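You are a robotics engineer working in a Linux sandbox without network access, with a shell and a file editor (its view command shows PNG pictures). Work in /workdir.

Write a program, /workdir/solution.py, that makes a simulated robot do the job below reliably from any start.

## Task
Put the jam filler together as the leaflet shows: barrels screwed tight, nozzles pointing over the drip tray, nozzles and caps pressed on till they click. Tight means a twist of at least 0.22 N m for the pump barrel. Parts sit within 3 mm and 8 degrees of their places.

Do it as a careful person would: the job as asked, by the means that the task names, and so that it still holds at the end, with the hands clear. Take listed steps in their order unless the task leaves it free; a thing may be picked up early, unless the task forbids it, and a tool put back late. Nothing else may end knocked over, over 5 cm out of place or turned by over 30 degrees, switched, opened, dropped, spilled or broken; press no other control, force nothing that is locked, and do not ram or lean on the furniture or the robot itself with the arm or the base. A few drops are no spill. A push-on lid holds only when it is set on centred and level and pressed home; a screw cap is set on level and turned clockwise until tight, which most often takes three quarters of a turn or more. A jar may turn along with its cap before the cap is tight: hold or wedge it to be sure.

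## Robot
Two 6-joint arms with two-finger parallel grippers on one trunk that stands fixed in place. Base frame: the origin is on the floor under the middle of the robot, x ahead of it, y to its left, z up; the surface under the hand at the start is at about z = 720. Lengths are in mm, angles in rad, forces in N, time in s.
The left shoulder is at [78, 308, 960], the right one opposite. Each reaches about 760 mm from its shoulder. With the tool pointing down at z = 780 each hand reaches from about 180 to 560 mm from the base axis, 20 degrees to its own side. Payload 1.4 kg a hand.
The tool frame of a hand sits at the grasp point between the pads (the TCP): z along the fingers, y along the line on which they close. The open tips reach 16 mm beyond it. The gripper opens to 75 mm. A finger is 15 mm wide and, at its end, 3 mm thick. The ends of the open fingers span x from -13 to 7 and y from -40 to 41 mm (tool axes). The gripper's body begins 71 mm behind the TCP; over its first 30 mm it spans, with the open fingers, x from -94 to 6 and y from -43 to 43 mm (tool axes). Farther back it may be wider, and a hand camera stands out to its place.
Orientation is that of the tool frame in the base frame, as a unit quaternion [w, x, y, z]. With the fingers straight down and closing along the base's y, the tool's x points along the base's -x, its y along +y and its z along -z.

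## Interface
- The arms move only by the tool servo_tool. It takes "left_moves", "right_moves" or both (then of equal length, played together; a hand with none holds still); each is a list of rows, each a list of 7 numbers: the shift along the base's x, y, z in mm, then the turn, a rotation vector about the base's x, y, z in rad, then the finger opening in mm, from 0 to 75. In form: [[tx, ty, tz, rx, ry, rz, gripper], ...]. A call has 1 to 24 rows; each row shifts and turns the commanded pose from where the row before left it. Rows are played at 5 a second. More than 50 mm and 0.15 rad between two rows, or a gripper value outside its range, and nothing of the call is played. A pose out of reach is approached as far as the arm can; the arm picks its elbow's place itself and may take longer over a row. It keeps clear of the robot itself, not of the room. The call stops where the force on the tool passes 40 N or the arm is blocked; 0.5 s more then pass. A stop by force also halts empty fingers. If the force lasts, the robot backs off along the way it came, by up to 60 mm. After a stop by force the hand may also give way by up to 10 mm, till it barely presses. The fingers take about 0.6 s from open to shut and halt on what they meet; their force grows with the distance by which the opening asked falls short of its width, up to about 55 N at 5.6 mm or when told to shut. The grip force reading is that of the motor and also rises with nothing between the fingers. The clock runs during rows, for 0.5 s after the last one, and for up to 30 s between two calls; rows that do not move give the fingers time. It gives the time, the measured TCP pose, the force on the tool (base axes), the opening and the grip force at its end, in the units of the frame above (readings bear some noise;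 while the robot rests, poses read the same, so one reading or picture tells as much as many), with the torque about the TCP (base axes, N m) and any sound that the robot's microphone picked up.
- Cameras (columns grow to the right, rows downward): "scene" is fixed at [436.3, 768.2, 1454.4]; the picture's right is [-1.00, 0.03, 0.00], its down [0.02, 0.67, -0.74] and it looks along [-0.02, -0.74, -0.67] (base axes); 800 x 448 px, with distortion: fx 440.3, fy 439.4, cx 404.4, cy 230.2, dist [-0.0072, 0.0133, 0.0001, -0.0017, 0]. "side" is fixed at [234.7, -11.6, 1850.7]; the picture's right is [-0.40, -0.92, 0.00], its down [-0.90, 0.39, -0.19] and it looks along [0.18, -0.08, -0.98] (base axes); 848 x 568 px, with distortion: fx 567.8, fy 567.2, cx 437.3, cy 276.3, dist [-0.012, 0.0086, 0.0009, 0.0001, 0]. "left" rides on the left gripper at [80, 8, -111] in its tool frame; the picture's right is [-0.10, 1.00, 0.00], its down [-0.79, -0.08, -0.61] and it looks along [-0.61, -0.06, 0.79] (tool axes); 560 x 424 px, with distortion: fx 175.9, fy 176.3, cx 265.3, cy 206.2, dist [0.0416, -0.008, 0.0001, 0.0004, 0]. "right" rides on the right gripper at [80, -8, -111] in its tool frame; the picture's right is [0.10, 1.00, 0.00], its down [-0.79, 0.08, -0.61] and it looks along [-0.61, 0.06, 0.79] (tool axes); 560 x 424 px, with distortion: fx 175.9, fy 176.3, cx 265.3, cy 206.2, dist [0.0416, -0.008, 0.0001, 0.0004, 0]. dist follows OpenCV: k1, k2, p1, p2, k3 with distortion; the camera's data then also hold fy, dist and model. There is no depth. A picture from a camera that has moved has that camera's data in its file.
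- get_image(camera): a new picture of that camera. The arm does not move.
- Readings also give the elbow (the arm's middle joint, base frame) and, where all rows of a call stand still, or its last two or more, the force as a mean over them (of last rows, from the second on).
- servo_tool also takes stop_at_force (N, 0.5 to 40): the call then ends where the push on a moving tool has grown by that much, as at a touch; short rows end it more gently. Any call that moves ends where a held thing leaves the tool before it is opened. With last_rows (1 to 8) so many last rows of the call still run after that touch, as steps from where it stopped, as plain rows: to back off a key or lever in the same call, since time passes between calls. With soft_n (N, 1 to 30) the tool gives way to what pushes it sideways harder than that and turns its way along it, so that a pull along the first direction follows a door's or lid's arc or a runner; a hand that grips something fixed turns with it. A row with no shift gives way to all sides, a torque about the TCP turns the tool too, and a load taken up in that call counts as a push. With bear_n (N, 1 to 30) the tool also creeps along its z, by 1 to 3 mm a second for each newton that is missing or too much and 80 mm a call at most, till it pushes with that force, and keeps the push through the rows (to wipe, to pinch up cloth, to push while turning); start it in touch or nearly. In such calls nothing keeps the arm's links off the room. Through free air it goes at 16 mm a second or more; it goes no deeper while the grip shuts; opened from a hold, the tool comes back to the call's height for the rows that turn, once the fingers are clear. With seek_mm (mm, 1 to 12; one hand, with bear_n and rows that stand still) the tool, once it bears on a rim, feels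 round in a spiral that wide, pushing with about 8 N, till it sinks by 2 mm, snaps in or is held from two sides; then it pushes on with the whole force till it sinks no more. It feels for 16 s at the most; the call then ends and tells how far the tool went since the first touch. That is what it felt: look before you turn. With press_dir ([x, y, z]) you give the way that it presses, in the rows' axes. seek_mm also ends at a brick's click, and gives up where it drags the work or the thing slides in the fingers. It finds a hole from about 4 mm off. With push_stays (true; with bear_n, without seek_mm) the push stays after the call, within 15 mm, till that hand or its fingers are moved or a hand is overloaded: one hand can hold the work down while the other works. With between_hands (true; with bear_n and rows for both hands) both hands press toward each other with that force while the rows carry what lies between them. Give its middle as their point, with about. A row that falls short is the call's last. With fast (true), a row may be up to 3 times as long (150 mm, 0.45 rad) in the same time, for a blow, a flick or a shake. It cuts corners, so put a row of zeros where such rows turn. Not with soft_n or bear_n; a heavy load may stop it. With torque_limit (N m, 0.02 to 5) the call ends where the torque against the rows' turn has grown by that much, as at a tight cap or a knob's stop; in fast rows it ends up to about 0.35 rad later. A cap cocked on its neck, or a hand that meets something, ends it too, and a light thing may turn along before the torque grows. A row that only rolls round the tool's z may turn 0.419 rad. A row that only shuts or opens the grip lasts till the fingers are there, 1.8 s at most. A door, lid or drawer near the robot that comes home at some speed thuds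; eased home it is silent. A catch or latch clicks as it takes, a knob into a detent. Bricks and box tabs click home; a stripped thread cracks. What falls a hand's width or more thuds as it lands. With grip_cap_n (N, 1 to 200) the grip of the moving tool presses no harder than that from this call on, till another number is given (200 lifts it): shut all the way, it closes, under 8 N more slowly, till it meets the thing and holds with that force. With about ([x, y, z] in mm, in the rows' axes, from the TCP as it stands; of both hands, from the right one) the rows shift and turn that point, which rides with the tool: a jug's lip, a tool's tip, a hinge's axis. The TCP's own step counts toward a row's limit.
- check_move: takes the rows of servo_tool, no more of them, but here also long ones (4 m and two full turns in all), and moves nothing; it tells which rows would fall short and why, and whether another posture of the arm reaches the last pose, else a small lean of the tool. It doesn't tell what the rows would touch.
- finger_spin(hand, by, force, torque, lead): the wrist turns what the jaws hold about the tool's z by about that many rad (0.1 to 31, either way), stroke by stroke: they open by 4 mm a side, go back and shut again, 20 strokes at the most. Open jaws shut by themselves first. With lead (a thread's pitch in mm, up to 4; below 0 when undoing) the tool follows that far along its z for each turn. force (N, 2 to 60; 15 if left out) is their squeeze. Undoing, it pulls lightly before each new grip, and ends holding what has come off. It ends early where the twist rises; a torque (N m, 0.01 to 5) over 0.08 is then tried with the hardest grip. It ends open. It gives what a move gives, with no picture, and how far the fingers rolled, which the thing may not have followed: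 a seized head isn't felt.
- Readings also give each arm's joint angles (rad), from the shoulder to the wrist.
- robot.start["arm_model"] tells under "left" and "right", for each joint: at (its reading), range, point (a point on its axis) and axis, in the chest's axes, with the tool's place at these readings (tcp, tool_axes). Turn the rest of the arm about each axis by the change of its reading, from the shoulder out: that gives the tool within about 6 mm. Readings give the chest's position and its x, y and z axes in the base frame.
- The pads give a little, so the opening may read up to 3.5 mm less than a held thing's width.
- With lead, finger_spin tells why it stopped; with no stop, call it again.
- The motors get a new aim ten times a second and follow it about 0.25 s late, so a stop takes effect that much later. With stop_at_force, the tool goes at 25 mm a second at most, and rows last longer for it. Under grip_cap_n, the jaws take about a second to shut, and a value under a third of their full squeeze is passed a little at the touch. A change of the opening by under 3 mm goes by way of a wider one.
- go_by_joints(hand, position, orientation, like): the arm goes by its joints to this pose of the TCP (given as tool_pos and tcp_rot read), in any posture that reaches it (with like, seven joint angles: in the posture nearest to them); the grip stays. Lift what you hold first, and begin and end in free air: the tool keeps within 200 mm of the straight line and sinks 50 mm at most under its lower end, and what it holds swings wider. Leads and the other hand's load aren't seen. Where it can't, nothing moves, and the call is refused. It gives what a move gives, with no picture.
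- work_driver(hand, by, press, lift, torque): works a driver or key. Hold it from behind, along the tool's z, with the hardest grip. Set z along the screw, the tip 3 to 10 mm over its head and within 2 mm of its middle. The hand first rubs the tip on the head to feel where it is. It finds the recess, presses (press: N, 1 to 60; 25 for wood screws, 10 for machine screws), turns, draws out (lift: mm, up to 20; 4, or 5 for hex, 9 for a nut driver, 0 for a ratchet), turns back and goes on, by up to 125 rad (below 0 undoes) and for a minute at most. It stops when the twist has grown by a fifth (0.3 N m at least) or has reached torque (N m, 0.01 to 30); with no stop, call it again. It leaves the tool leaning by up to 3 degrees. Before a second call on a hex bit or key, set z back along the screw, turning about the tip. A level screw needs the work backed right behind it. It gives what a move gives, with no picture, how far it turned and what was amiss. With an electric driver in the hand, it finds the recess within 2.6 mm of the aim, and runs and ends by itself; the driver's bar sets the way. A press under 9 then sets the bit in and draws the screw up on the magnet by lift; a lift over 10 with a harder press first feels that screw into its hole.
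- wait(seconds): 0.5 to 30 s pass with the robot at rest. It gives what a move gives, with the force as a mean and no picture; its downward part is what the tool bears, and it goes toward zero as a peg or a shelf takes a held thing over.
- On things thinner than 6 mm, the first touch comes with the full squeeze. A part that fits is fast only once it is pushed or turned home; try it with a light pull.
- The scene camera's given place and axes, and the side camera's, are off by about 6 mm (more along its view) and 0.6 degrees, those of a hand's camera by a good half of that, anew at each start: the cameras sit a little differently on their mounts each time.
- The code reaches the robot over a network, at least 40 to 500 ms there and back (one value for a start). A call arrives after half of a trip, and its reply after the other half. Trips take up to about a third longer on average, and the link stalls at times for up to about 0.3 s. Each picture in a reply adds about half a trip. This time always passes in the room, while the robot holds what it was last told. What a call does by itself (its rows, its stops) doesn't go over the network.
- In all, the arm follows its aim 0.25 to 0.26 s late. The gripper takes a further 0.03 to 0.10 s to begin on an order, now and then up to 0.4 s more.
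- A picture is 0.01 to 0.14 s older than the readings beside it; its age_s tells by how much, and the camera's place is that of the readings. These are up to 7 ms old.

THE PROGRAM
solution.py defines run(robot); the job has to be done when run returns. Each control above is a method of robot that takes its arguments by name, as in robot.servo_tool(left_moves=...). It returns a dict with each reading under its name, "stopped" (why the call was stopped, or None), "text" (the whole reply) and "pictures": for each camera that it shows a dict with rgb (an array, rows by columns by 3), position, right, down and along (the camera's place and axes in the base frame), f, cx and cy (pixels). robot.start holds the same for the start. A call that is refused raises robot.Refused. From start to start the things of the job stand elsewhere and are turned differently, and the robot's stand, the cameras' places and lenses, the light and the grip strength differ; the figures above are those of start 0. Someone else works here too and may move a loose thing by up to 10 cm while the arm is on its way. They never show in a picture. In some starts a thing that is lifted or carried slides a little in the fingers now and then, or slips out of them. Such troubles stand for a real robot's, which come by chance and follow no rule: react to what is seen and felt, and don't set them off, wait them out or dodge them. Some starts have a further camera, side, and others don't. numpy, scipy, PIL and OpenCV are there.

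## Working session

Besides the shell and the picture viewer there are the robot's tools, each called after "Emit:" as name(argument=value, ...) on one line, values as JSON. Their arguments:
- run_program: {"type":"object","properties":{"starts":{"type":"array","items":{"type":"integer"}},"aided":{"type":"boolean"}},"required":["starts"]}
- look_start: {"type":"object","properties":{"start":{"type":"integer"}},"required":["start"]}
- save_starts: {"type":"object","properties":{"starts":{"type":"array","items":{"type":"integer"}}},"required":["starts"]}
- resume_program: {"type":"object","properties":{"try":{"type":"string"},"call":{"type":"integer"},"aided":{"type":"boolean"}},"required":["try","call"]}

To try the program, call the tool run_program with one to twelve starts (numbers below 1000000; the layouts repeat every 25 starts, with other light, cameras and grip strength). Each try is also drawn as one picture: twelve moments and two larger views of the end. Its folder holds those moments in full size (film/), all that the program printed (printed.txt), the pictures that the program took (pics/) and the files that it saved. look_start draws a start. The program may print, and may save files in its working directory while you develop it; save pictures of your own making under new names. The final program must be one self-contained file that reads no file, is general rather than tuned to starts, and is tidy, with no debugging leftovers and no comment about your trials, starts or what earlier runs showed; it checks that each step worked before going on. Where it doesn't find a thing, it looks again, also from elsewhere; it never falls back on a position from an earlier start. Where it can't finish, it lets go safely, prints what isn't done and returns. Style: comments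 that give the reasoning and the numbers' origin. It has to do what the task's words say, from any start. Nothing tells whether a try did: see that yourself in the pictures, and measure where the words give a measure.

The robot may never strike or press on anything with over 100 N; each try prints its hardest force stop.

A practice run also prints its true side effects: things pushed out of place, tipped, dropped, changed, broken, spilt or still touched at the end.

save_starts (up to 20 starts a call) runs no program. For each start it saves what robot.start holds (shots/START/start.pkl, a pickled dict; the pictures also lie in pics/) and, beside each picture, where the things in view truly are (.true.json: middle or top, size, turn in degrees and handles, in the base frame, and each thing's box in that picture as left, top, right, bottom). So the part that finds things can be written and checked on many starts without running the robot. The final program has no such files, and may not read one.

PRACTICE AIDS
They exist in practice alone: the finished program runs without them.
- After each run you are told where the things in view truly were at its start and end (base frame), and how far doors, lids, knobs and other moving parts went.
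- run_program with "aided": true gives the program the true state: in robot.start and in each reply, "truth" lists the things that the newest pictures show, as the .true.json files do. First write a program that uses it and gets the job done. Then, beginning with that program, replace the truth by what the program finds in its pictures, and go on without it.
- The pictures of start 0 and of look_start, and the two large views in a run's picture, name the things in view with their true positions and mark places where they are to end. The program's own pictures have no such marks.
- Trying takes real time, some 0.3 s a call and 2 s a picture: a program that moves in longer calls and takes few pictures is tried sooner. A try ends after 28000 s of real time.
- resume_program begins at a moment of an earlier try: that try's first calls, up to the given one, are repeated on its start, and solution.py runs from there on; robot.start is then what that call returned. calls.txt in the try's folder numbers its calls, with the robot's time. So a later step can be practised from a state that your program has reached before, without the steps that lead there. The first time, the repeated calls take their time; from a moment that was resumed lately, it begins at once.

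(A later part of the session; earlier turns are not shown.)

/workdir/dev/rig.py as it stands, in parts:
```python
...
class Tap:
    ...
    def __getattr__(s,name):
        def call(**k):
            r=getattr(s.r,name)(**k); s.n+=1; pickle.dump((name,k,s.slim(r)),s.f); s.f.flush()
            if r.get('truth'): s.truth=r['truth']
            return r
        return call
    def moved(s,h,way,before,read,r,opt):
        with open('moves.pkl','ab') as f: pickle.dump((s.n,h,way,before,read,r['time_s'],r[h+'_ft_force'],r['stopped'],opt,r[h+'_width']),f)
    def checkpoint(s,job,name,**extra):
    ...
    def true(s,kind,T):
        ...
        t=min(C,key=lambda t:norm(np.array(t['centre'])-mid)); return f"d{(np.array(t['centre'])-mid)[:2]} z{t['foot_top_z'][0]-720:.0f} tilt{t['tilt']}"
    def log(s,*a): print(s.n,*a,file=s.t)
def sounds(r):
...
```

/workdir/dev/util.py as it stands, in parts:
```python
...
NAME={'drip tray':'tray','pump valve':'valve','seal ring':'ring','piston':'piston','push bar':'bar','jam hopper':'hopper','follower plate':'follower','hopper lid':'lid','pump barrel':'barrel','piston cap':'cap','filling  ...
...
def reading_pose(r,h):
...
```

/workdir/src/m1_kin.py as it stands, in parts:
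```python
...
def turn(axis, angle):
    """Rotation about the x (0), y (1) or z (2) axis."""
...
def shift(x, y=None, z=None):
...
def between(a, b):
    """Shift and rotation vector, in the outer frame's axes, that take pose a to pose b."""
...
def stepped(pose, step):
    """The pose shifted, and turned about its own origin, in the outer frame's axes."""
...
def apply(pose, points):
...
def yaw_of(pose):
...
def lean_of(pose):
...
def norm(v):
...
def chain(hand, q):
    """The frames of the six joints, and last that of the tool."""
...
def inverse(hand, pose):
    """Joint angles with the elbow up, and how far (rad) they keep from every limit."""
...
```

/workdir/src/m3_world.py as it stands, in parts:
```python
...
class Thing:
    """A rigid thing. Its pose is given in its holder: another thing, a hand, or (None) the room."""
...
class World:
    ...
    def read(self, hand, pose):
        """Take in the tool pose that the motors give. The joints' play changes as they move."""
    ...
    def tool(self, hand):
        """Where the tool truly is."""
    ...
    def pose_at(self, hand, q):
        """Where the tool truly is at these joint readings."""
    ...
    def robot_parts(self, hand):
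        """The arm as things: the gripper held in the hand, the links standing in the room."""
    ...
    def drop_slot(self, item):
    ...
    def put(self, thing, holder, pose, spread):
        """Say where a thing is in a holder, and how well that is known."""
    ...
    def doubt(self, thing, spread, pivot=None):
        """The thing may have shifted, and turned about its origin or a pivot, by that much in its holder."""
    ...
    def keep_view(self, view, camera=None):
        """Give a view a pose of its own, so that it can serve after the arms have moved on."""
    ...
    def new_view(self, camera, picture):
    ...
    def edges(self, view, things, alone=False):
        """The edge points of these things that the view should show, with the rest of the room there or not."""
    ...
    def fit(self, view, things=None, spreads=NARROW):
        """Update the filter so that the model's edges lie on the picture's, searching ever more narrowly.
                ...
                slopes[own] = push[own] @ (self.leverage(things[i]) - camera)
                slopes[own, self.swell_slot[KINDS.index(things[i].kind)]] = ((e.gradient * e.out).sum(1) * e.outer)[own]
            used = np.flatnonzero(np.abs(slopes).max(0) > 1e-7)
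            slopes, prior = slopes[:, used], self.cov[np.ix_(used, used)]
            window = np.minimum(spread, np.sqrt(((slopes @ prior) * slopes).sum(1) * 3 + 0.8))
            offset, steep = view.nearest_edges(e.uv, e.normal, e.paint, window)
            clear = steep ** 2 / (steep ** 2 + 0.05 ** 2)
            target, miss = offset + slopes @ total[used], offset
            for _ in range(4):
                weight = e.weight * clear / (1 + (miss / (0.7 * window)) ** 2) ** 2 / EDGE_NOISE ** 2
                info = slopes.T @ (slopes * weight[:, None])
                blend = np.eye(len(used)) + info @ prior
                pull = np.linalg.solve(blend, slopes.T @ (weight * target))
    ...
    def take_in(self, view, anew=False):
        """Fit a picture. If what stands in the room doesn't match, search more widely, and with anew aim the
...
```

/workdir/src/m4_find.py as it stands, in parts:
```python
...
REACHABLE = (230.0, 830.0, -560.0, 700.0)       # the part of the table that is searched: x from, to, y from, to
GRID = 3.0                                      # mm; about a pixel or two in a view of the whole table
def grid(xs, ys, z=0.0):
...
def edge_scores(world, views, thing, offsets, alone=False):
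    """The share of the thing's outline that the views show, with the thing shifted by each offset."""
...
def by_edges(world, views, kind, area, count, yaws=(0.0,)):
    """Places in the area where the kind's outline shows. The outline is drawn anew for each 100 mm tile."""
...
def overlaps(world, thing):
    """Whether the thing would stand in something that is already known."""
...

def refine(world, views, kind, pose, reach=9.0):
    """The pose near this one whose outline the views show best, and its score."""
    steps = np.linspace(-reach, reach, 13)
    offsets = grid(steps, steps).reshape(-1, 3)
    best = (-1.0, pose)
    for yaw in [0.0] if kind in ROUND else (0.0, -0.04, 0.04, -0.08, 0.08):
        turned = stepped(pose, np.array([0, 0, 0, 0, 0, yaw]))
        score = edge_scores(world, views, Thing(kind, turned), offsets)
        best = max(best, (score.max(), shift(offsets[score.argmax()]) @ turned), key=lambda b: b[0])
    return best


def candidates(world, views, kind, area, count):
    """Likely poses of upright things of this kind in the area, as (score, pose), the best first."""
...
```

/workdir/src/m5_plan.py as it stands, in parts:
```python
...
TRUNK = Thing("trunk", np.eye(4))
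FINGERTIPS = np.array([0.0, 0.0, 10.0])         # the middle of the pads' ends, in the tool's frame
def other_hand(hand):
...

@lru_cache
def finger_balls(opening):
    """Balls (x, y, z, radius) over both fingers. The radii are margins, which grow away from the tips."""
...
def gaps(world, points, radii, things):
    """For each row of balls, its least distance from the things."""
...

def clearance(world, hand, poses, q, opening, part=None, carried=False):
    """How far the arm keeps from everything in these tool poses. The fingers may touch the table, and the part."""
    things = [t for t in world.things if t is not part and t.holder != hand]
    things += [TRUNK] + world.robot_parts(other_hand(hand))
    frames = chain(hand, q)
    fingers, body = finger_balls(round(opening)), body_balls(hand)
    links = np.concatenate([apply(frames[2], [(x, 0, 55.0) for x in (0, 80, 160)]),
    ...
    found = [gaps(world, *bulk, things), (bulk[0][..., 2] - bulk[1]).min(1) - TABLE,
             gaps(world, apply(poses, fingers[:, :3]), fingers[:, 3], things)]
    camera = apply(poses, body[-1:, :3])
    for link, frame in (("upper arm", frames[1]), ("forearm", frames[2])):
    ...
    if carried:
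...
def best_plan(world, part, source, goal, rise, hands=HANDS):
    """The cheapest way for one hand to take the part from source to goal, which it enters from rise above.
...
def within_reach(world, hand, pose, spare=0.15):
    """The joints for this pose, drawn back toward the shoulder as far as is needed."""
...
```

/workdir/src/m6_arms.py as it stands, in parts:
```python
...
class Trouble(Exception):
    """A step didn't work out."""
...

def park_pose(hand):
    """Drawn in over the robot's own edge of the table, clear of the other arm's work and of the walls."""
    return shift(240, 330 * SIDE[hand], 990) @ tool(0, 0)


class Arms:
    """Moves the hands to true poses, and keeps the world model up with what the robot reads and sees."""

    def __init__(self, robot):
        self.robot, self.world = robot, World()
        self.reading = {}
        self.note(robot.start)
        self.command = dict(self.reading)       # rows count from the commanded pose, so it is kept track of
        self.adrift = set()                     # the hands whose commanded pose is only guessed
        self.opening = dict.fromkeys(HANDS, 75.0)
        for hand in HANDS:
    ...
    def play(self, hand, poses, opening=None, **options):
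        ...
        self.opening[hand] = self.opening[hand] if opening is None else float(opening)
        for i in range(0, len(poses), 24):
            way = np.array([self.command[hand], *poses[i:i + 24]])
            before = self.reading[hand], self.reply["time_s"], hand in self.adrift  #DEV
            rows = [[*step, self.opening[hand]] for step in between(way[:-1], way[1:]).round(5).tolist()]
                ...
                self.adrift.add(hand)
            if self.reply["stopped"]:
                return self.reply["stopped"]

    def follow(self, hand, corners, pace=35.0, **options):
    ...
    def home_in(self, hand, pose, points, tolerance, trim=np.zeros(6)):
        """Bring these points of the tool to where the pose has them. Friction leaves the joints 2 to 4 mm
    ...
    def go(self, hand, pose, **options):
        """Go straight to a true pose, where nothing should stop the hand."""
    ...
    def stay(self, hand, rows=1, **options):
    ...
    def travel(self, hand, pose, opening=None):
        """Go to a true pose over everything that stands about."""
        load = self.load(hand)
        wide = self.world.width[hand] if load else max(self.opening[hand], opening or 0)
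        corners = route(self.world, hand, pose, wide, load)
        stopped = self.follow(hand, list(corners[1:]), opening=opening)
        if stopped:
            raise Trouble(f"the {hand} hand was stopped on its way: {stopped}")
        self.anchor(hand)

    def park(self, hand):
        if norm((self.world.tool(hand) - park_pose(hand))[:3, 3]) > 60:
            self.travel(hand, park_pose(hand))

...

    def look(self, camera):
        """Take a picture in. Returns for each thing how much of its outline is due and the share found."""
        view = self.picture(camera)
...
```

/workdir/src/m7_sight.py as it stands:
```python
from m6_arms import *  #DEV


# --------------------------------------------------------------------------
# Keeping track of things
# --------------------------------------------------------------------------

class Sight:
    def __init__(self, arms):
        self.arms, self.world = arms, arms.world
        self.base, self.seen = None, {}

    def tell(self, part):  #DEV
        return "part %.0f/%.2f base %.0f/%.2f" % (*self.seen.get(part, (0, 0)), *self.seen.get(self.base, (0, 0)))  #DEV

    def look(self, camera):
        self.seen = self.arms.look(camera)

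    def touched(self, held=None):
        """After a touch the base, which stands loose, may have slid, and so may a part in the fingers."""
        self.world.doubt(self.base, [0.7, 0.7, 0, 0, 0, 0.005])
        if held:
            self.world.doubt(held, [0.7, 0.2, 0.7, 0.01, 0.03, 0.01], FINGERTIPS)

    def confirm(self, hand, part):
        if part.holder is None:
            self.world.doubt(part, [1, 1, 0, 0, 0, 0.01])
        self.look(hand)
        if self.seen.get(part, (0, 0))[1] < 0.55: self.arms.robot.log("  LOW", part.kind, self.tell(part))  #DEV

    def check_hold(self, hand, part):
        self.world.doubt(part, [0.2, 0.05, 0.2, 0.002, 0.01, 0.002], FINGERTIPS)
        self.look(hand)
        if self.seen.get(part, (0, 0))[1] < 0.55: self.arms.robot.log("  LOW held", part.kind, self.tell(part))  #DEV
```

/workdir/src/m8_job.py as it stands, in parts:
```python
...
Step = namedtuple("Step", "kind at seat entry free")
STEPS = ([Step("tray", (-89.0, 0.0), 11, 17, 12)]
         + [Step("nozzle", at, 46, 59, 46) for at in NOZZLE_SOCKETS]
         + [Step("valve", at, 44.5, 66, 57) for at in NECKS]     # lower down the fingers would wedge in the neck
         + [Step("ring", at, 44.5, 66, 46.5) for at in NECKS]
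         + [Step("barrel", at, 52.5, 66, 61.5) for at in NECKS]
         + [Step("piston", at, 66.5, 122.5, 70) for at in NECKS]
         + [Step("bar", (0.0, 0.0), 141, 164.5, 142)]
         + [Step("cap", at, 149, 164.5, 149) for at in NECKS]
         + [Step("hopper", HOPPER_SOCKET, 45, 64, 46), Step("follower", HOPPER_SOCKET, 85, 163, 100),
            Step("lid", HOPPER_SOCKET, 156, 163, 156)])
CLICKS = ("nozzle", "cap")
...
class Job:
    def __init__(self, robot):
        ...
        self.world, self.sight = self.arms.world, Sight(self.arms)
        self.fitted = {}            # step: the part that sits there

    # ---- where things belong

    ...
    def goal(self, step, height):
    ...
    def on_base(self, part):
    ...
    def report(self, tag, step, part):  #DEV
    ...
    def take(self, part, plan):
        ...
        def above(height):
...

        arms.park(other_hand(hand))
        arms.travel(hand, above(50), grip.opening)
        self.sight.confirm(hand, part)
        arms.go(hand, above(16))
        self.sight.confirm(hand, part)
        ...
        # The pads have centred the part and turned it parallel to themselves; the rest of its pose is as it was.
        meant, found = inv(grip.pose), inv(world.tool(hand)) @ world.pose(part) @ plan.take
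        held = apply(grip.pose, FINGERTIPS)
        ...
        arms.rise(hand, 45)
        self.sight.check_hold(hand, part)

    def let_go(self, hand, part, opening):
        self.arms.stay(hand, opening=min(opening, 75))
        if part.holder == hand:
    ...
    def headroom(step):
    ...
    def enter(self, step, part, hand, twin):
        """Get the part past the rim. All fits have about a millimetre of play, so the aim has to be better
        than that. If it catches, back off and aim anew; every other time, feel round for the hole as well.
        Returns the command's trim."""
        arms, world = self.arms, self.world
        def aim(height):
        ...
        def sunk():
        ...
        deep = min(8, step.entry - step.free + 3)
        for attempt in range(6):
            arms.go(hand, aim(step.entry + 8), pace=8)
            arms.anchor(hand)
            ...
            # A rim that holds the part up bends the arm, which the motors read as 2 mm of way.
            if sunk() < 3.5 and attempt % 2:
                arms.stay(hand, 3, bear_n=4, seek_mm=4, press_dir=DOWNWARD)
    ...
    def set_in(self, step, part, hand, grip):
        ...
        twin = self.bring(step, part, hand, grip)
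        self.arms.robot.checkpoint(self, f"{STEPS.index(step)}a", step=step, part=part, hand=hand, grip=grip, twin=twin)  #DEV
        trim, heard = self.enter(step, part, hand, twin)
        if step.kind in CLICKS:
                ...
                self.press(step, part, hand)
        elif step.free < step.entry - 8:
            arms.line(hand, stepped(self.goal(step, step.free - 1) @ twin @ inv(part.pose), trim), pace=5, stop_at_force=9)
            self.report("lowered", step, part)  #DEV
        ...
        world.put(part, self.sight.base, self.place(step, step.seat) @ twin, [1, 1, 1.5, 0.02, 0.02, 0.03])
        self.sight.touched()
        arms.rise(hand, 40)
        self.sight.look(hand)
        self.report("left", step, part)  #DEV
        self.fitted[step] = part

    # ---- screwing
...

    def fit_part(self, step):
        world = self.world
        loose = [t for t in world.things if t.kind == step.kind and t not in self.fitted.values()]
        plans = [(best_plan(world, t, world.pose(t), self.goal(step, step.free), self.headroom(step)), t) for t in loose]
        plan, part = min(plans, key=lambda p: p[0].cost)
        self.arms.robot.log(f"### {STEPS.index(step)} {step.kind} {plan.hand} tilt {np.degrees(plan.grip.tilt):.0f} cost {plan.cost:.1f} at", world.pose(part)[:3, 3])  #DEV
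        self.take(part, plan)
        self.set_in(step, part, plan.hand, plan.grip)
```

View /tmp/a.png

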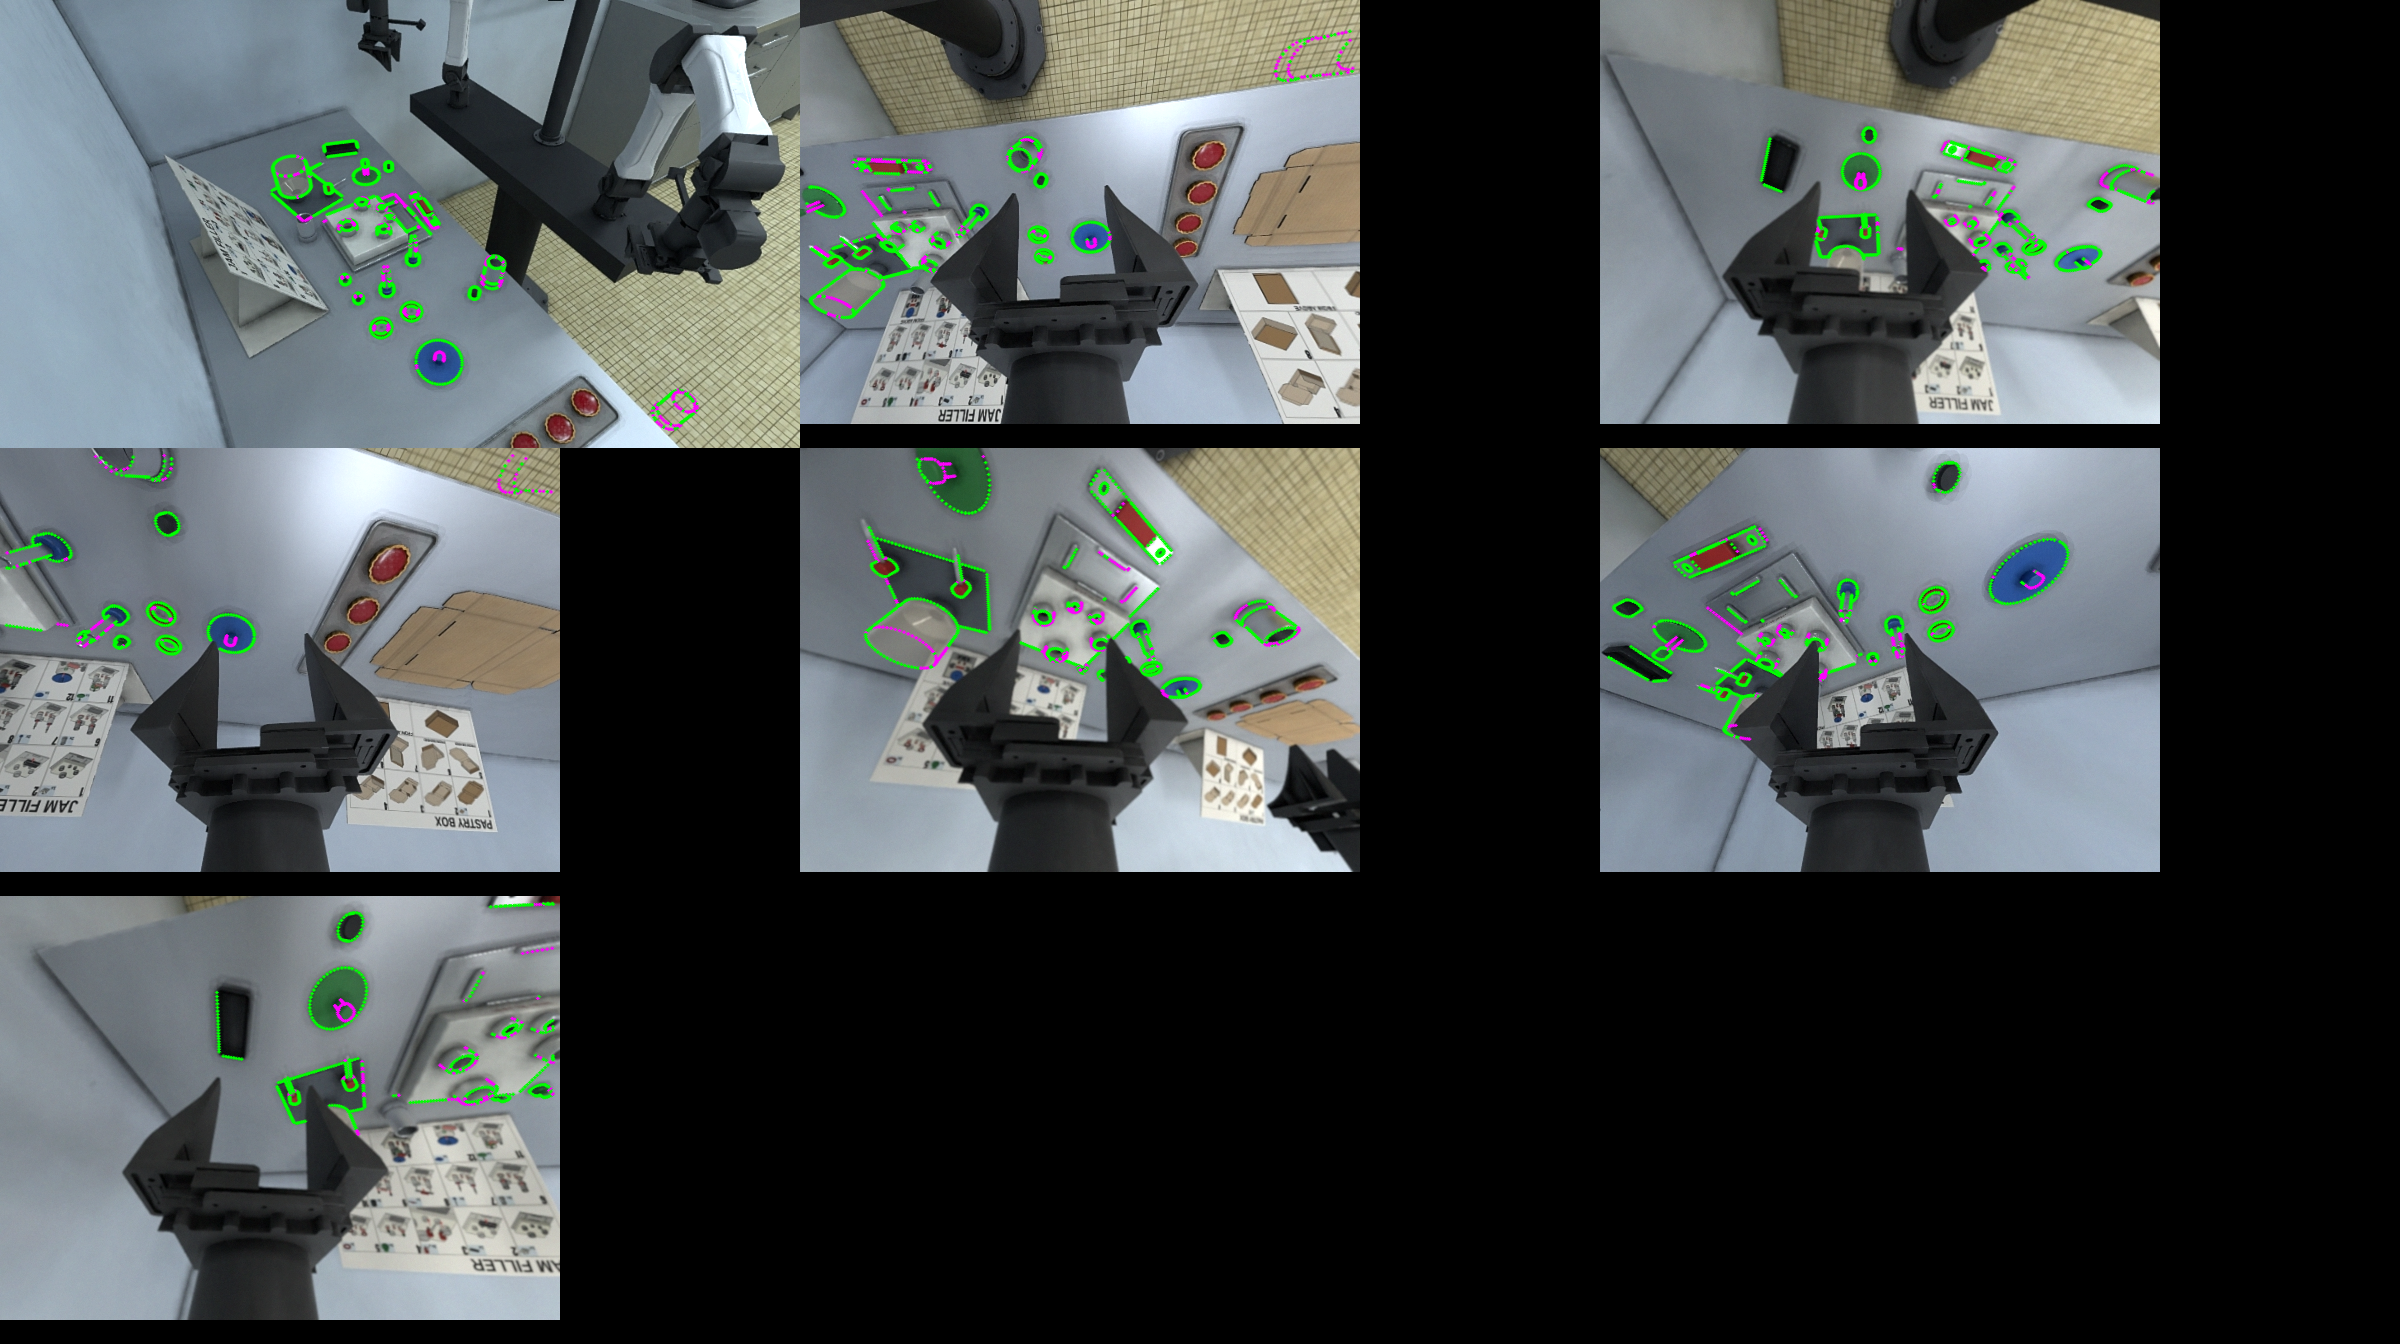

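```bash
cd /workdir; python - <<'E'
def sub(fn,a,b,cnt=1):
    s=open(fn).read(); assert a in s,(fn,a); open(fn,'w').write(s.replace(a,b,cnt))
sub('src/m4_find.py',"REACHABLE = (200.0,","REACHABLE = (245.0,")
f='src/m5_plan.py'
sub(f,'''def clearance(world, hand, poses, q, opening, part=None, carried=False):
    """How far the arm keeps from everything in these tool poses. The fingers may touch the table, and the part."""
    things = [t for t in world.things if t is not part and t.holder != hand]
    things += [TRUNK] + world.robot_parts(other_hand(hand))
''','''def clearance(world, hand, poses, q, opening, part=None, carried=False):
    """How far the arm keeps from everything in these tool poses. The fingers may touch the table, and the part.
    The other arm is parked meanwhile."""
    things = [t for t in world.things if t is not part and t.holder not in HANDS] + [TRUNK] + PARKED[other_hand(hand)]
    rough = [t for t in things if t.kind == "room"]     # drawn so generously that a part may stand inside it
''')
sub(f,'''             gaps(world, apply(poses, fingers[:, :3]), fingers[:, 3], things)]
''','''             gaps(world, apply(poses, fingers[:, :3]), fingers[:, 3], [t for t in things if t not in rough]),
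             np.maximum(5 + gaps(world, apply(poses, fingers[:, :3]), fingers[:, 3], rough), 1)]
''')
sub(f,'''@lru_cache
def finger_balls''','''def park_pose(hand):
    """Drawn in over the robot's own edge of the table, clear of the other arm's work and of the walls."""
    return shift(240, 330 * SIDE[hand], 990) @ tool(0, 0)


def parked(hand):
    frames = chain(hand, inverse(hand, park_pose(hand))[0])
    return [Thing(kind, frames[i]) for kind, i in (("upper arm", 1), ("forearm", 2), ("wrist", 3), ("palm", -1))]


PARKED = {hand: parked(hand) for hand in HANDS}


@lru_cache
def finger_balls''')
f='src/m6_arms.py'
sub(f,'''def park_pose(hand):
    """Drawn in over the robot's own edge of the table, clear of the other arm's work and of the walls."""
    return shift(240, 330 * SIDE[hand], 990) @ tool(0, 0)


''','')
sub(f,'''        for i in range(0, len(poses), 24):
            way = np.array([self.command[hand], *poses[i:i + 24]])
''','''        fine = [self.command[hand]]
        for pose in poses:
            start, step = fine[-1], between(fine[-1], pose)
            count = int(max(norm(step[:3]) / 49, norm(step[3:]) / 0.149)) + 1       # the longest row allowed
            fine += [stepped(start, step * (i + 1) / count) for i in range(count)]
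        for i in range(1, len(fine), 24):
            way = np.array([self.command[hand], *fine[i:i + 24]])
            width = self.world.width[hand]
''')
sub(f,'''            if self.reply["stopped"]:
                return self.reply["stopped"]
''','''            load = self.load(hand)
            if load and not self.opening[hand] and (
                    self.world.width[hand] < width / 2 or "left the tool" in (self.reply["stopped"] or "")):
                self.world.forget(load)
                raise Trouble(f"the {load.kind} slipped out of the fingers")
            if self.reply["stopped"]:
                return self.reply["stopped"]
''')
sub(f,'''        """Go to a true pose over everything that stands about."""
        load = self.load(hand)
''','''        """Go to a true pose over everything that stands about, with the other arm out of the way."""
        self.park(other_hand(hand))
        self.cross(hand, pose, opening)

    def cross(self, hand, pose, opening=None):
        load = self.load(hand)
''')
sub(f,"            self.travel(hand, park_pose(hand))","            self.cross(hand, park_pose(hand))")
s=open(f).read(); s=s[:s.index('\n    def look(self')]; open(f,'w').write(s)

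open('src/m7_sight.py','w').write('''from m6_arms import *  #DEV


# --------------------------------------------------------------------------
# Keeping track of things
# --------------------------------------------------------------------------

# What the leaflet lists, with base and rack; the most telling first, since known things hide and rule out others.
COUNT = {"base": 1, "lid": 1, "follower": 1, "rack": 1, "ring": 2, "piston": 2, "valve": 2,
         "bar": 1, "tray": 1, "cap": 2, "barrel": 2, "hopper": 1, "nozzle": 2}
LANDMARKS = list(COUNT)[:7]                     # these show well enough in the scene camera alone
FIXTURES = ("base", "rack")
WORKPLACE = (380.0, 680.0, -250.0, 300.0)       # where both arms could work on the base

# Tool poses (x, y, z, heading, tilt) from which a hand's camera overlooks the near and the far part of the table.
VANTAGES = {"left": ((340, 330, 960, 0, -0.1), (440, 400, 925, 0.35, 0.15), (610, 340, 920, 0, 0.5),
                     (590, 110, 920, -0.35, 0.55), (430, 110, 925, -0.3, 0.15)),
            "right": ((340, -280, 960, 0, -0.1), (430, -110, 935, 0.35, 0.15), (590, -120, 930, 0.3, 0.55),
                      (430, -340, 930, -0.3, 0.1))}
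STANDING = np.array([1, 1, 0.3, 0.003, 0.003, 0.02])    # how well the pose of a thing on the table is known


def agreement(seen, things):
    """The share of their outline that was found, and how much was due."""
    due, share = np.array([seen.get(t, (0, 0)) for t in things]).T
    return due @ share / (due.sum() + 1e-6), due.sum()


class Sight:
    def __init__(self, arms):
        self.arms, self.world = arms, arms.world
        self.base = None
        self.seen = {}  #DEV

    def tell(self, part):  #DEV
        return "part %.0f/%.2f filler %.2f/%.0f L%d" % (*self.seen.get(part, (0, 0)), *agreement(self.seen, self.family(self.base)), self.world.level)  #DEV

    def known(self, kind):
        return [t for t in self.world.things if t.kind == kind]

    def missing(self):
        return [kind for kind in COUNT if len(self.known(kind)) < COUNT[kind]]

    def family(self, fixture):
        return [t for t in self.world.things if fixture in (t, t.holder)]

    def loose(self):
        return [t for t in self.world.things if t.kind in COUNT and t.kind not in FIXTURES
                and not t.fitted and t.holder not in HANDS]

    # ---- the whole table

    def search(self, views, kinds, least, spread):
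        """Look for the missing things of these kinds, and enter those that score more than least."""
        world = self.world
        for kind in kinds:
            wanted = COUNT[kind] - len(self.known(kind))
            area = WORKPLACE if kind == "base" else REACHABLE
            for score, pose in candidates(world, views, kind, area, wanted) if wanted else ():
                thing = Thing(kind, pose)
                if kind in self.missing() and not overlaps(world, thing): self.arms.robot.log(f"   find {kind} {score:.2f}", pose[:2, 3], self.arms.robot.true(kind, pose))  #DEV
                if score > least and kind in self.missing() and not overlaps(world, thing):
                    world.put(thing, None, pose, STANDING * (spread, spread, 1, 1, 1, 2))
                    if kind == "rack":
                        for name, at in [("hopper", (0, 0, 8))] + [("nozzle", (*at, 10)) for at in NOZZLE_HOLDERS]:
                            world.put(Thing(name, None), thing, shift(at), [0.7, 0.7, 0.5, 0.01, 0.01, 0.03])
                    for view in views:
                        world.fit(view, self.family(thing))

    def trace(self, views, fixture):
        """Base and rack stand loose too. Find one anew, with all that it carries, if it isn't where it was."""
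        world, family = self.world, self.family(fixture)
        here = edge_scores(world, views, fixture)[0]
        self.arms.robot.log(f"   trace {fixture.kind} {here:.2f}")  #DEV
        if here < 0.45:
            world.things = [t for t in world.things if t not in family]
            rough = by_edges(world, views, fixture.kind, around(fixture.pose, 120), 4,
                             yaw_of(fixture.pose) + np.radians(range(-15, 16, 3)))
            world.things += family
            old, best = fixture.pose, (here + 0.05, fixture.pose)
            for pose, _ in rough:
                fixture.pose = pose
                best = max(best, refine(world, views, fixture, 9), key=lambda b: b[0])
            fixture.pose = best[1]
            self.arms.robot.log(f"   traced {fixture.kind} {best[0]:.2f}", between(old, best[1]))  #DEV
            if fixture.pose is not old:
                world.put(fixture, None, fixture.pose, STANDING * (3, 3, 1, 1, 1, 1))
                for view in views:
                    world.fit(view, family)

    def revise(self, views):
        """Forget what the views don't show where it was, and look for what is missing."""
        for fixture in self.known("base") + self.known("rack"):
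            self.trace(views, fixture)
        for thing in self.loose():
            due = sum(self.world.edges(view, [thing]).weight.sum() for view in views)
            score = edge_scores(self.world, views, thing)[0] * (due + 6) / (due + 1e-6)
            if score < 0.42: self.arms.robot.log(f"   weak {thing.kind} {due:.0f}/{score:.2f}", self.arms.robot.true(thing.kind, self.world.pose(thing)))  #DEV
            if due > 8 and score < 0.33:
                self.world.forget(thing)
        self.search(views, COUNT, 0.4, 5)

    def vantages(self, near):
        poses = [(hand, shift(v[:3]) @ tool(*v[3:])) for hand in HANDS for v in VANTAGES[hand]]
        if near is not None:
            poses.sort(key=lambda p: norm(p[1][:2, 3] + (20, 0) - near[:2]))
            poses = sorted(poses[:3], key=lambda p: p[0]) + sorted(poses[3:], key=lambda p: p[0])
        return poses

    def survey(self, near=None):
        """Look the table over, with the scene camera and then from each vantage. If the trouble was near some
        point, the three nearest come first and may do."""
        arms, world = self.arms, self.world
        for hand in HANDS:
            arms.park(hand)
        views = [arms.picture("scene")]
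        try:
            if self.base:
                world.take_in(views[0])
            else:
                self.search(views, LANDMARKS, 0.3, 25)
            for i, (hand, pose) in enumerate(self.vantages(near)):
                arms.travel(hand, overhead(world, hand, pose, arms.load(hand)))
                view = arms.picture(hand)
                if arms.load(hand):
                    self.reseat(view, arms.load(hand))
                if world.take_in(view, anew=True) or self.base:
                    world.keep_view(view)
                    views.append(view)
                self.arms.robot.log("   vantage", hand, pose[:3, 3], world.level, views[-1] is view)  #DEV
                if near is not None and i == 2:
                    self.revise(views)
                    if not self.missing():
                        return
            self.revise(views)
        finally:
            for view in views:
                world.drop_slot(view)
        if not self.base and self.known("base"):
            self.base = self.known("base")[0]
            world.things.append(Thing("room", self.base.pose))

    # ---- close by

    def look(self, camera):
        """Take a picture in. Returns it, and for each thing how much outline is due and the share found."""
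        world, view = self.world, self.arms.picture(camera)
        held = view.hand and self.arms.load(camera)
        if held:
            self.reseat(view, held)
        seen = world.take_in(view)
        if seen is None: self.arms.robot.log("   no match", camera)  #DEV
        if seen is None:
            seen = world.fit(view, [held]) if held else {}
        if view.slot is not None:
            world.drop_slot(view)
        self.seen = seen  #DEV
        for t in self.loose():  #DEV
            if seen.get(t, (0, 1))[0] > 10 and seen[t][1] < 0.25: self.arms.robot.log("   gone?", camera, t.kind, "%.0f/%.2f" % seen[t], self.arms.robot.true(t.kind, world.pose(t)))  #DEV
        return view, seen

    def reseat(self, view, part):
        """Find a held part anew if it has slid in the fingers: along the pads, or about the line they close on."""
        world, old = self.world, part.pose
        steps = np.arange(-8, 9) * 1.5
        slides = grid(steps, steps).reshape(-1, 3)[:, (0, 2, 1)]
        offsets = slides @ world.tool(part.holder)[:3, :3].T
        best = edge_scores(world, [view], part)[0] + 0.08, old
        first = best[0] - 0.08  #DEV
        for pitch in np.radians(range(-24, 25, 6)):
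            part.pose = shift(FINGERTIPS) @ turn(1, pitch) @ shift(-FINGERTIPS) @ old
            score = edge_scores(world, [view], part, offsets) - 0.003 * norm(slides) - 0.1 * abs(pitch)
            best = max(best, (score.max(), shift(slides[score.argmax()]) @ part.pose), key=lambda b: b[0])
        part.pose = best[1]
        if part.pose is not old:
            self.arms.robot.log(f"   SLID {part.kind} {first:.2f}>{best[0]:.2f}", between(old, part.pose) * (1, 1, 1, 57, 57, 57), self.arms.robot.true(part.kind, world.pose(part)))  #DEV
            world.doubt(part, [2, 0.4, 2, 0.01, 0.06, 0.01], FINGERTIPS)

    def touched(self, held=None):
        """After a touch the base, which stands loose, may have slid, and so may a part in the fingers."""
        self.world.doubt(self.base, [0.7, 0.7, 0, 0, 0, 0.005])
        if held:
            self.world.doubt(held, [0.7, 0.2, 0.7, 0.01, 0.03, 0.01], FINGERTIPS)

    def confirm(self, hand, part):
        """Make sure that a loose part is where the hand is about to take it."""
        world = self.world
        world.doubt(part, STANDING * (1, 1, 0, 0, 0, 0.5))
        view, seen = self.look(hand)
        if agreement(seen, [part])[0] < 0.5:
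            score, pose = refine(world, [view], part, 15)
            self.arms.robot.log("  LOW", part.kind, self.tell(part), f"refined {score:.2f}", between(world.pose(part), pose)[:2], self.arms.robot.true(part.kind, pose))  #DEV
            if score < 0.38:
                world.forget(part)
                raise Trouble(f"the {part.kind} isn't where it was")
            world.put(part, None, pose, STANDING * (3, 3, 1, 1, 1, 2))
            world.fit(view, [part])

    def check_hold(self, hand, part):
        """See how the part sits in the fingers. Returns what was seen."""
        self.world.doubt(part, [0.2, 0.05, 0.2, 0.002, 0.01, 0.002], FINGERTIPS)
        seen = self.look(hand)[1]
        if agreement(seen, [part])[0] < 0.5: self.arms.robot.log("  LOW held", part.kind, self.tell(part), self.arms.robot.true(part.kind, self.world.pose(part)))  #DEV
        return seen

    def check_filler(self, seen):
        """Make sure that the filler is where it is thought to be."""
        if agreement(seen, self.family(self.base))[0] < 0.35:
            raise Trouble("the filler isn't where it was")
''')
f='src/m4_find.py'
sub(f,'''def refine(world, views, kind, pose, reach=9.0):
    """The pose near this one whose outline the views show best, and its score."""
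    steps = np.linspace(-reach, reach, 13)
    offsets = grid(steps, steps).reshape(-1, 3)
    best = (-1.0, pose)
    for yaw in [0.0] if kind in ROUND else (0.0, -0.04, 0.04, -0.08, 0.08):
        turned = stepped(pose, np.array([0, 0, 0, 0, 0, yaw]))
        score = edge_scores(world, views, Thing(kind, turned), offsets)
        best = max(best, (score.max(), shift(offsets[score.argmax()]) @ turned), key=lambda b: b[0])
    return best
''','''def refine(world, views, thing, reach):
    """The best score that the thing's outline gets near its pose, and the pose that gets it."""
    steps = np.arange(-reach, reach + 1, GRID / 2)
    offsets = grid(steps, steps).reshape(-1, 3)
    pose, own = world.pose(thing), thing.pose
    best = (-1.0, pose)
    for yaw in [0.0] if thing.kind in ROUND and lean_of(pose) < 0.1 else (0.0, -0.04, 0.04, -0.08, 0.08):
        turned = stepped(pose, np.array([0, 0, 0, 0, 0, yaw]))
        thing.pose = inv(world.pose(thing.holder)) @ turned
        score = edge_scores(world, views, thing, offsets)
        best = max(best, (score.max(), shift(offsets[score.argmax()]) @ turned), key=lambda b: b[0])
    thing.pose = own
    return best
''')
sub(f,"refine(world, views, kind, pose), colour)","refine(world, views, Thing(kind, pose), 9), colour)")
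sub(f,'48 if kind == "rack" else 24','48 if kind in ("rack", "nozzle") else 24')
open('src/m5_plan.py','a').write('''

def overhead(world, hand, pose, load):
    """The pose, raised as far as is needed to keep well clear of everything."""
    for rise in range(0, 200, 20):
        q = within_reach(world, hand, shift(0, 0, rise) @ pose)
        raised = world.pose_at(hand, q)
        if clearance(world, hand, raised[None], q[None], 75, load, load is not None)[0] > 20:
            break
    return raised
''')

f='src/m8_job.py'
s=open(f).read()
s=s.replace('''Step("piston", at, 66.5, 122.5, 70)''','''Step("piston", at, 66.5, 122.5, 69)''')
s=s.replace('''[Step("bar", (0.0, 0.0), 141, 164.5, 142)]''','''[Step("bar", (0.0, 0.0), 141.3, 164.5, 142)]''')
s=s.replace('''[Step("cap", at, 149, 164.5, 149) for at in NECKS]''','''[Step("cap", at, 149.5, 164.5, 149.5) for at in NECKS]''')
s=s.replace('''[Step("hopper", HOPPER_SOCKET, 45, 64, 46), Step("follower", HOPPER_SOCKET, 85, 163, 100),
            Step("lid", HOPPER_SOCKET, 156, 163, 156)]''','''[Step("hopper", HOPPER_SOCKET, 44.5, 64, 46), Step("follower", HOPPER_SOCKET, 90.5, 162.5, 98),
            Step("lid", HOPPER_SOCKET, 155.5, 162.5, 155.5)]''')
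s=s.replace('''        arms.park(other_hand(hand))
        arms.travel(hand, above(50), grip.opening)
        self.sight.confirm(hand, part)
''','''        arms.travel(hand, above(50), grip.opening)
        self.sight.confirm(hand, part)
''')
s=s.replace('''        meant, found = inv(grip.pose)''','''        self.origin = world.pose(part)
        meant, found = inv(grip.pose)''')
s=s.replace('''        self.sight.check_hold(hand, part)
        return twin
''','''        self.sight.check_filler(self.sight.check_hold(hand, part))
        self.report("brought", step, part)  #DEV
        return twin
''')
s=s.replace('''than that. If it catches, back off and aim anew; every other time, feel round for the hole as well.
''','''than that. If it catches, feel round for the hole; failing that, back off and aim anew.
''')
s=s.replace('''            self.sight.check_hold(hand, part)
            trim = arms.home_in(hand, aim(step.entry + 3.5), apply(part.pose, ends), 1.5)
            self.sight.check_hold(hand, part)
''','''            self.sight.check_filler(self.sight.check_hold(hand, part))
            trim = arms.home_in(hand, aim(step.entry + 3.5), apply(part.pose, ends), 1.5)
            self.sight.check_hold(hand, part)
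            self.report("by hand", step, part)  #DEV
            if step.entry > 100:
                self.sight.look("scene")        # from the side, which shows what the hand's camera can't: distance
                self.report("by scene", step, part)  #DEV
''')
s=s.replace("if sunk() < 3.5 and attempt % 2:","if sunk() < 3.5:")
s=s.replace("for attempt in range(6):\n            arms.go(hand, aim(step.entry + 8)","for _ in range(4):\n            arms.go(hand, aim(step.entry + 8)")
s=s.replace('''        elif step.free < step.entry - 8:
''','''        elif self.on_base(part)[2, 3] > step.free + 1:
''')
s=s.replace('''        self.arms.robot.checkpoint(self, f"{STEPS.index(step)}a", step=step, part=part, hand=hand, grip=grip, twin=twin)  #DEV
''','')
s=s.replace('''        self.sight.touched()
        arms.rise(hand, 40)
        self.sight.look(hand)
        self.report("left", step, part)  #DEV
        self.fitted[step] = part
''','''        self.fitted[step], part.fitted = part, True
        self.sight.touched()
        arms.rise(hand, 40)
        self.sight.look(hand)
        self.report("left", step, part)  #DEV
''')
s=s.replace('''            self.sight.confirm(hand, part)
            arms.go(hand, at(first))''','''            self.sight.look(hand)
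            arms.go(hand, at(first))''')
s=s[:s.index('    def fit_part')]+'''    def fit_part(self, step):
        arms, world = self.arms, self.world
        if self.plan is None or not arms.load(self.plan.hand):
            loose = [t for t in self.sight.loose() if t.kind == step.kind]
            if not loose:
                raise Trouble(f"the {step.kind} isn't to be seen")
            plans = [(best_plan(world, t, world.pose(t), self.goal(step, step.free), self.headroom(step)), t) for t in loose]
            plan, part = min(plans, key=lambda p: p[0].cost)
            if not plan.hand:
                raise Trouble(f"there is no way to get the {step.kind} to its place")
            self.plan = plan
            self.arms.robot.log(f"### {STEPS.index(step)} {step.kind} {plan.hand} tilt {np.degrees(plan.grip.tilt):.0f} cost {plan.cost:.1f} at", world.pose(part)[:3, 3])  #DEV
            self.take(part, plan)
        self.set_in(step, arms.load(self.plan.hand), self.plan.hand, self.plan.grip)

    def recover(self):
        """Get the hand clear, and see how things stand now."""
        arms, near = self.arms, None
        if self.plan:
            hand = self.plan.hand
            near = self.world.tool(hand)[:3, 3]
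            if not arms.load(hand) and not arms.opening[hand]:
                arms.stay(hand, opening=self.plan.grip.release)
            arms.rise(hand, 40)
        self.sight.survey(near)

    def run(self):
        self.sight.survey()
        for step in STEPS:
            self.arms.robot.checkpoint(self, f"{STEPS.index(step)}")  #DEV
            for attempt in range(4):
                try:
                    if attempt:
                        self.recover()
                    self.fit_part(step)
                except Trouble as trouble:
                    self.arms.robot.trouble(trouble, step.kind)  #DEV
                    print(trouble)
                if step in self.fitted:
                    break
            else:
                return
        for hand in HANDS:
            self.arms.park(hand)
'''
s=s.replace('''        self.fitted = {}            # step: the part that sits there
''','''        self.fitted = {}            # step: the part that sits there
        self.plan = self.origin = None      # for the part in hand: how it is held, and where it stood
''')
open(f,'w').write(s)

f='dev/rig.py'
sub(f,'''    def log(s,*a)''','''    def trouble(s,t,kind):
        s.log('TROUBLE',t,[(x['centre'],x['foot_top_z'],x['tilt']) for x in s.truth or [] if NAME[x['name']]==kind])
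    def log(s,*a)''')
sub(f,'''            if r.get('truth'): s.truth=r['truth']
''','''            if r.get('truth'):
                s.truth=r['truth']
            if r.get('stopped') and 'torque grew' not in r['stopped']: s.log('   stop',r['stopped'][:90])
            if r.get('heard','snap')!='snap': s.log('   heard',r['heard'])
''')
E
cat > solution.py <<'E'
import sys; sys.path[:0]=['/workdir/src','/workdir/dev']
from rig import *
def run(robot):
    job=Job(Tap(robot)); job.run(); job.arms.robot.log('END',len(job.fitted),'cpu',time.process_time())
E
grep -n "NAME\b" dev/rig.py | head -3; cd dev; cat > t7.py <<'E'
# smoke test: a fake robot that serves the logged survey pictures
from rig import *
D=pickle.load(open('../runs/008_start26/log.pkl','rb'))
class R:
    start=D['start']; Refused=Exception
os.chdir('/tmp'); job=Job(Tap(R())); A=job.arms; L=[l for l in D['L'] if l['cam']!='side']
def picture(c):
    l=next(l for l in L if l['cam']==c); L.remove(l); L.append(l)
    for h in HANDS: A.world.read(h,reading_pose(l['read'],h))
    return A.world.new_view(c,l['pic'])
A.picture=picture; A.play=lambda *a,**k:None
job.sight.survey(); print(job.sight.missing(),time.process_time())
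job.sight.base.pose=shift(40,30,0)@job.sight.base.pose
job.sight.survey(np.array([500,0,0])); print(job.sight.missing(),time.process_time())
print(open('log.txt').read())
E
export OMP_NUM_THREADS=1 OPENBLAS_NUM_THREADS=1; python t7.py
```

```text
26:        mid=apply(T,SHAPES[kind].ball[0]); C=[t for t in s.truth or [] if NAME[t['name']]==kind and norm(np.array(t['centre'])-mid)<30]
30:        s.log('TROUBLE',t,[(x['centre'],x['foot_top_z'],x['tilt']) for x in s.truth or [] if NAME[x['name']]==kind])
63:    C=[t for t in A.robot.truth if NAME[t['name']]==kind]
[] 24.506382956
[] 33.462796462
0    find base 0.53 [497. -64.] 
0    find lid 0.61 [501.5 418. ] d[ 5.5 -6. ] z0 tilt0
0    find follower 0.53 [ 451.5 -296.5] d[ 3.5 -7.5] z0 tilt0
0    find rack 0.36 [ 648.4 -255.6] 
0    find ring 0.69 [595. 294.] d[ 5. -8.] z0 tilt0
0    find ring 0.66 [458.5 151.5] d[ 4.5 -6.5] z0 tilt0
0    find piston 0.42 [663. 224.] d[ 6. -7.] z0 tilt0
0    find piston 0.37 [522.  285.5] d[ 7.  -5.5] z0 tilt0
0    find valve 0.45 [586.5 132.5] d[ 2.5 -8.5] z0 tilt0
0    find valve 0.44 [334.5 195.5] d[ 3.5 -6.5] z0 tilt0
0    vantage left [340. 330. 960.] 2 True
0    vantage left [440. 400. 925.] 0 True
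0    vantage left [610. 340. 920.] 0 True
0    vantage left [590. 110. 920.] 0 True
0    vantage left [430. 110. 925.] 0 True
0    vantage right [ 340. -280.  960.] 2 True
0    vantage right [ 430. -110.  935.] 0 True
0    vantage right [ 590. -120.  930.] 0 True
0    vantage right [ 430. -340.  930.] 0 True
0    trace base 0.64
0    trace rack 0.67
0    find bar 0.63 [334.  -34.5] d[ 0.  -3.5] z0 tilt0
0    find tray 0.64 [ 370.7 -252.8] d[-1.7 -3.2] z0 tilt0
0    find cap 0.81 [346.  106.5] d[ 0.  -3.5] z0 tilt0
0    find cap 0.76 [532.  169.5] d[ 2.  -5.5] z0 tilt0
0    find barrel 0.53 [438.5 224.5] d[ 1.5 -3.5] z0 tilt0
0    find barrel 0.45 [663.5 130. ] d[ 2.5 -8. ] z0 tilt0
0    vantage left [430. 110. 925.] 0 True
0    vantage left [590. 110. 920.] 0 True
0    vantage right [ 430. -110.  935.] 0 True
0    trace base 0.13
0    traced base 0.61 [-40.5 -30.    0.2   0.   -0.   -0. ]
0    trace rack 0.59
```

```bash
cd /workdir; sed -i 's/^def run(robot):/cv2.setNumThreads(1)\ndef run(robot):/' solution.py; (while true; do free -m | sed -n 2p; uptime; sleep 20; done > /tmp/mem.txt 2>&1 &) ; sleep 1
```

```text
(no output)
```

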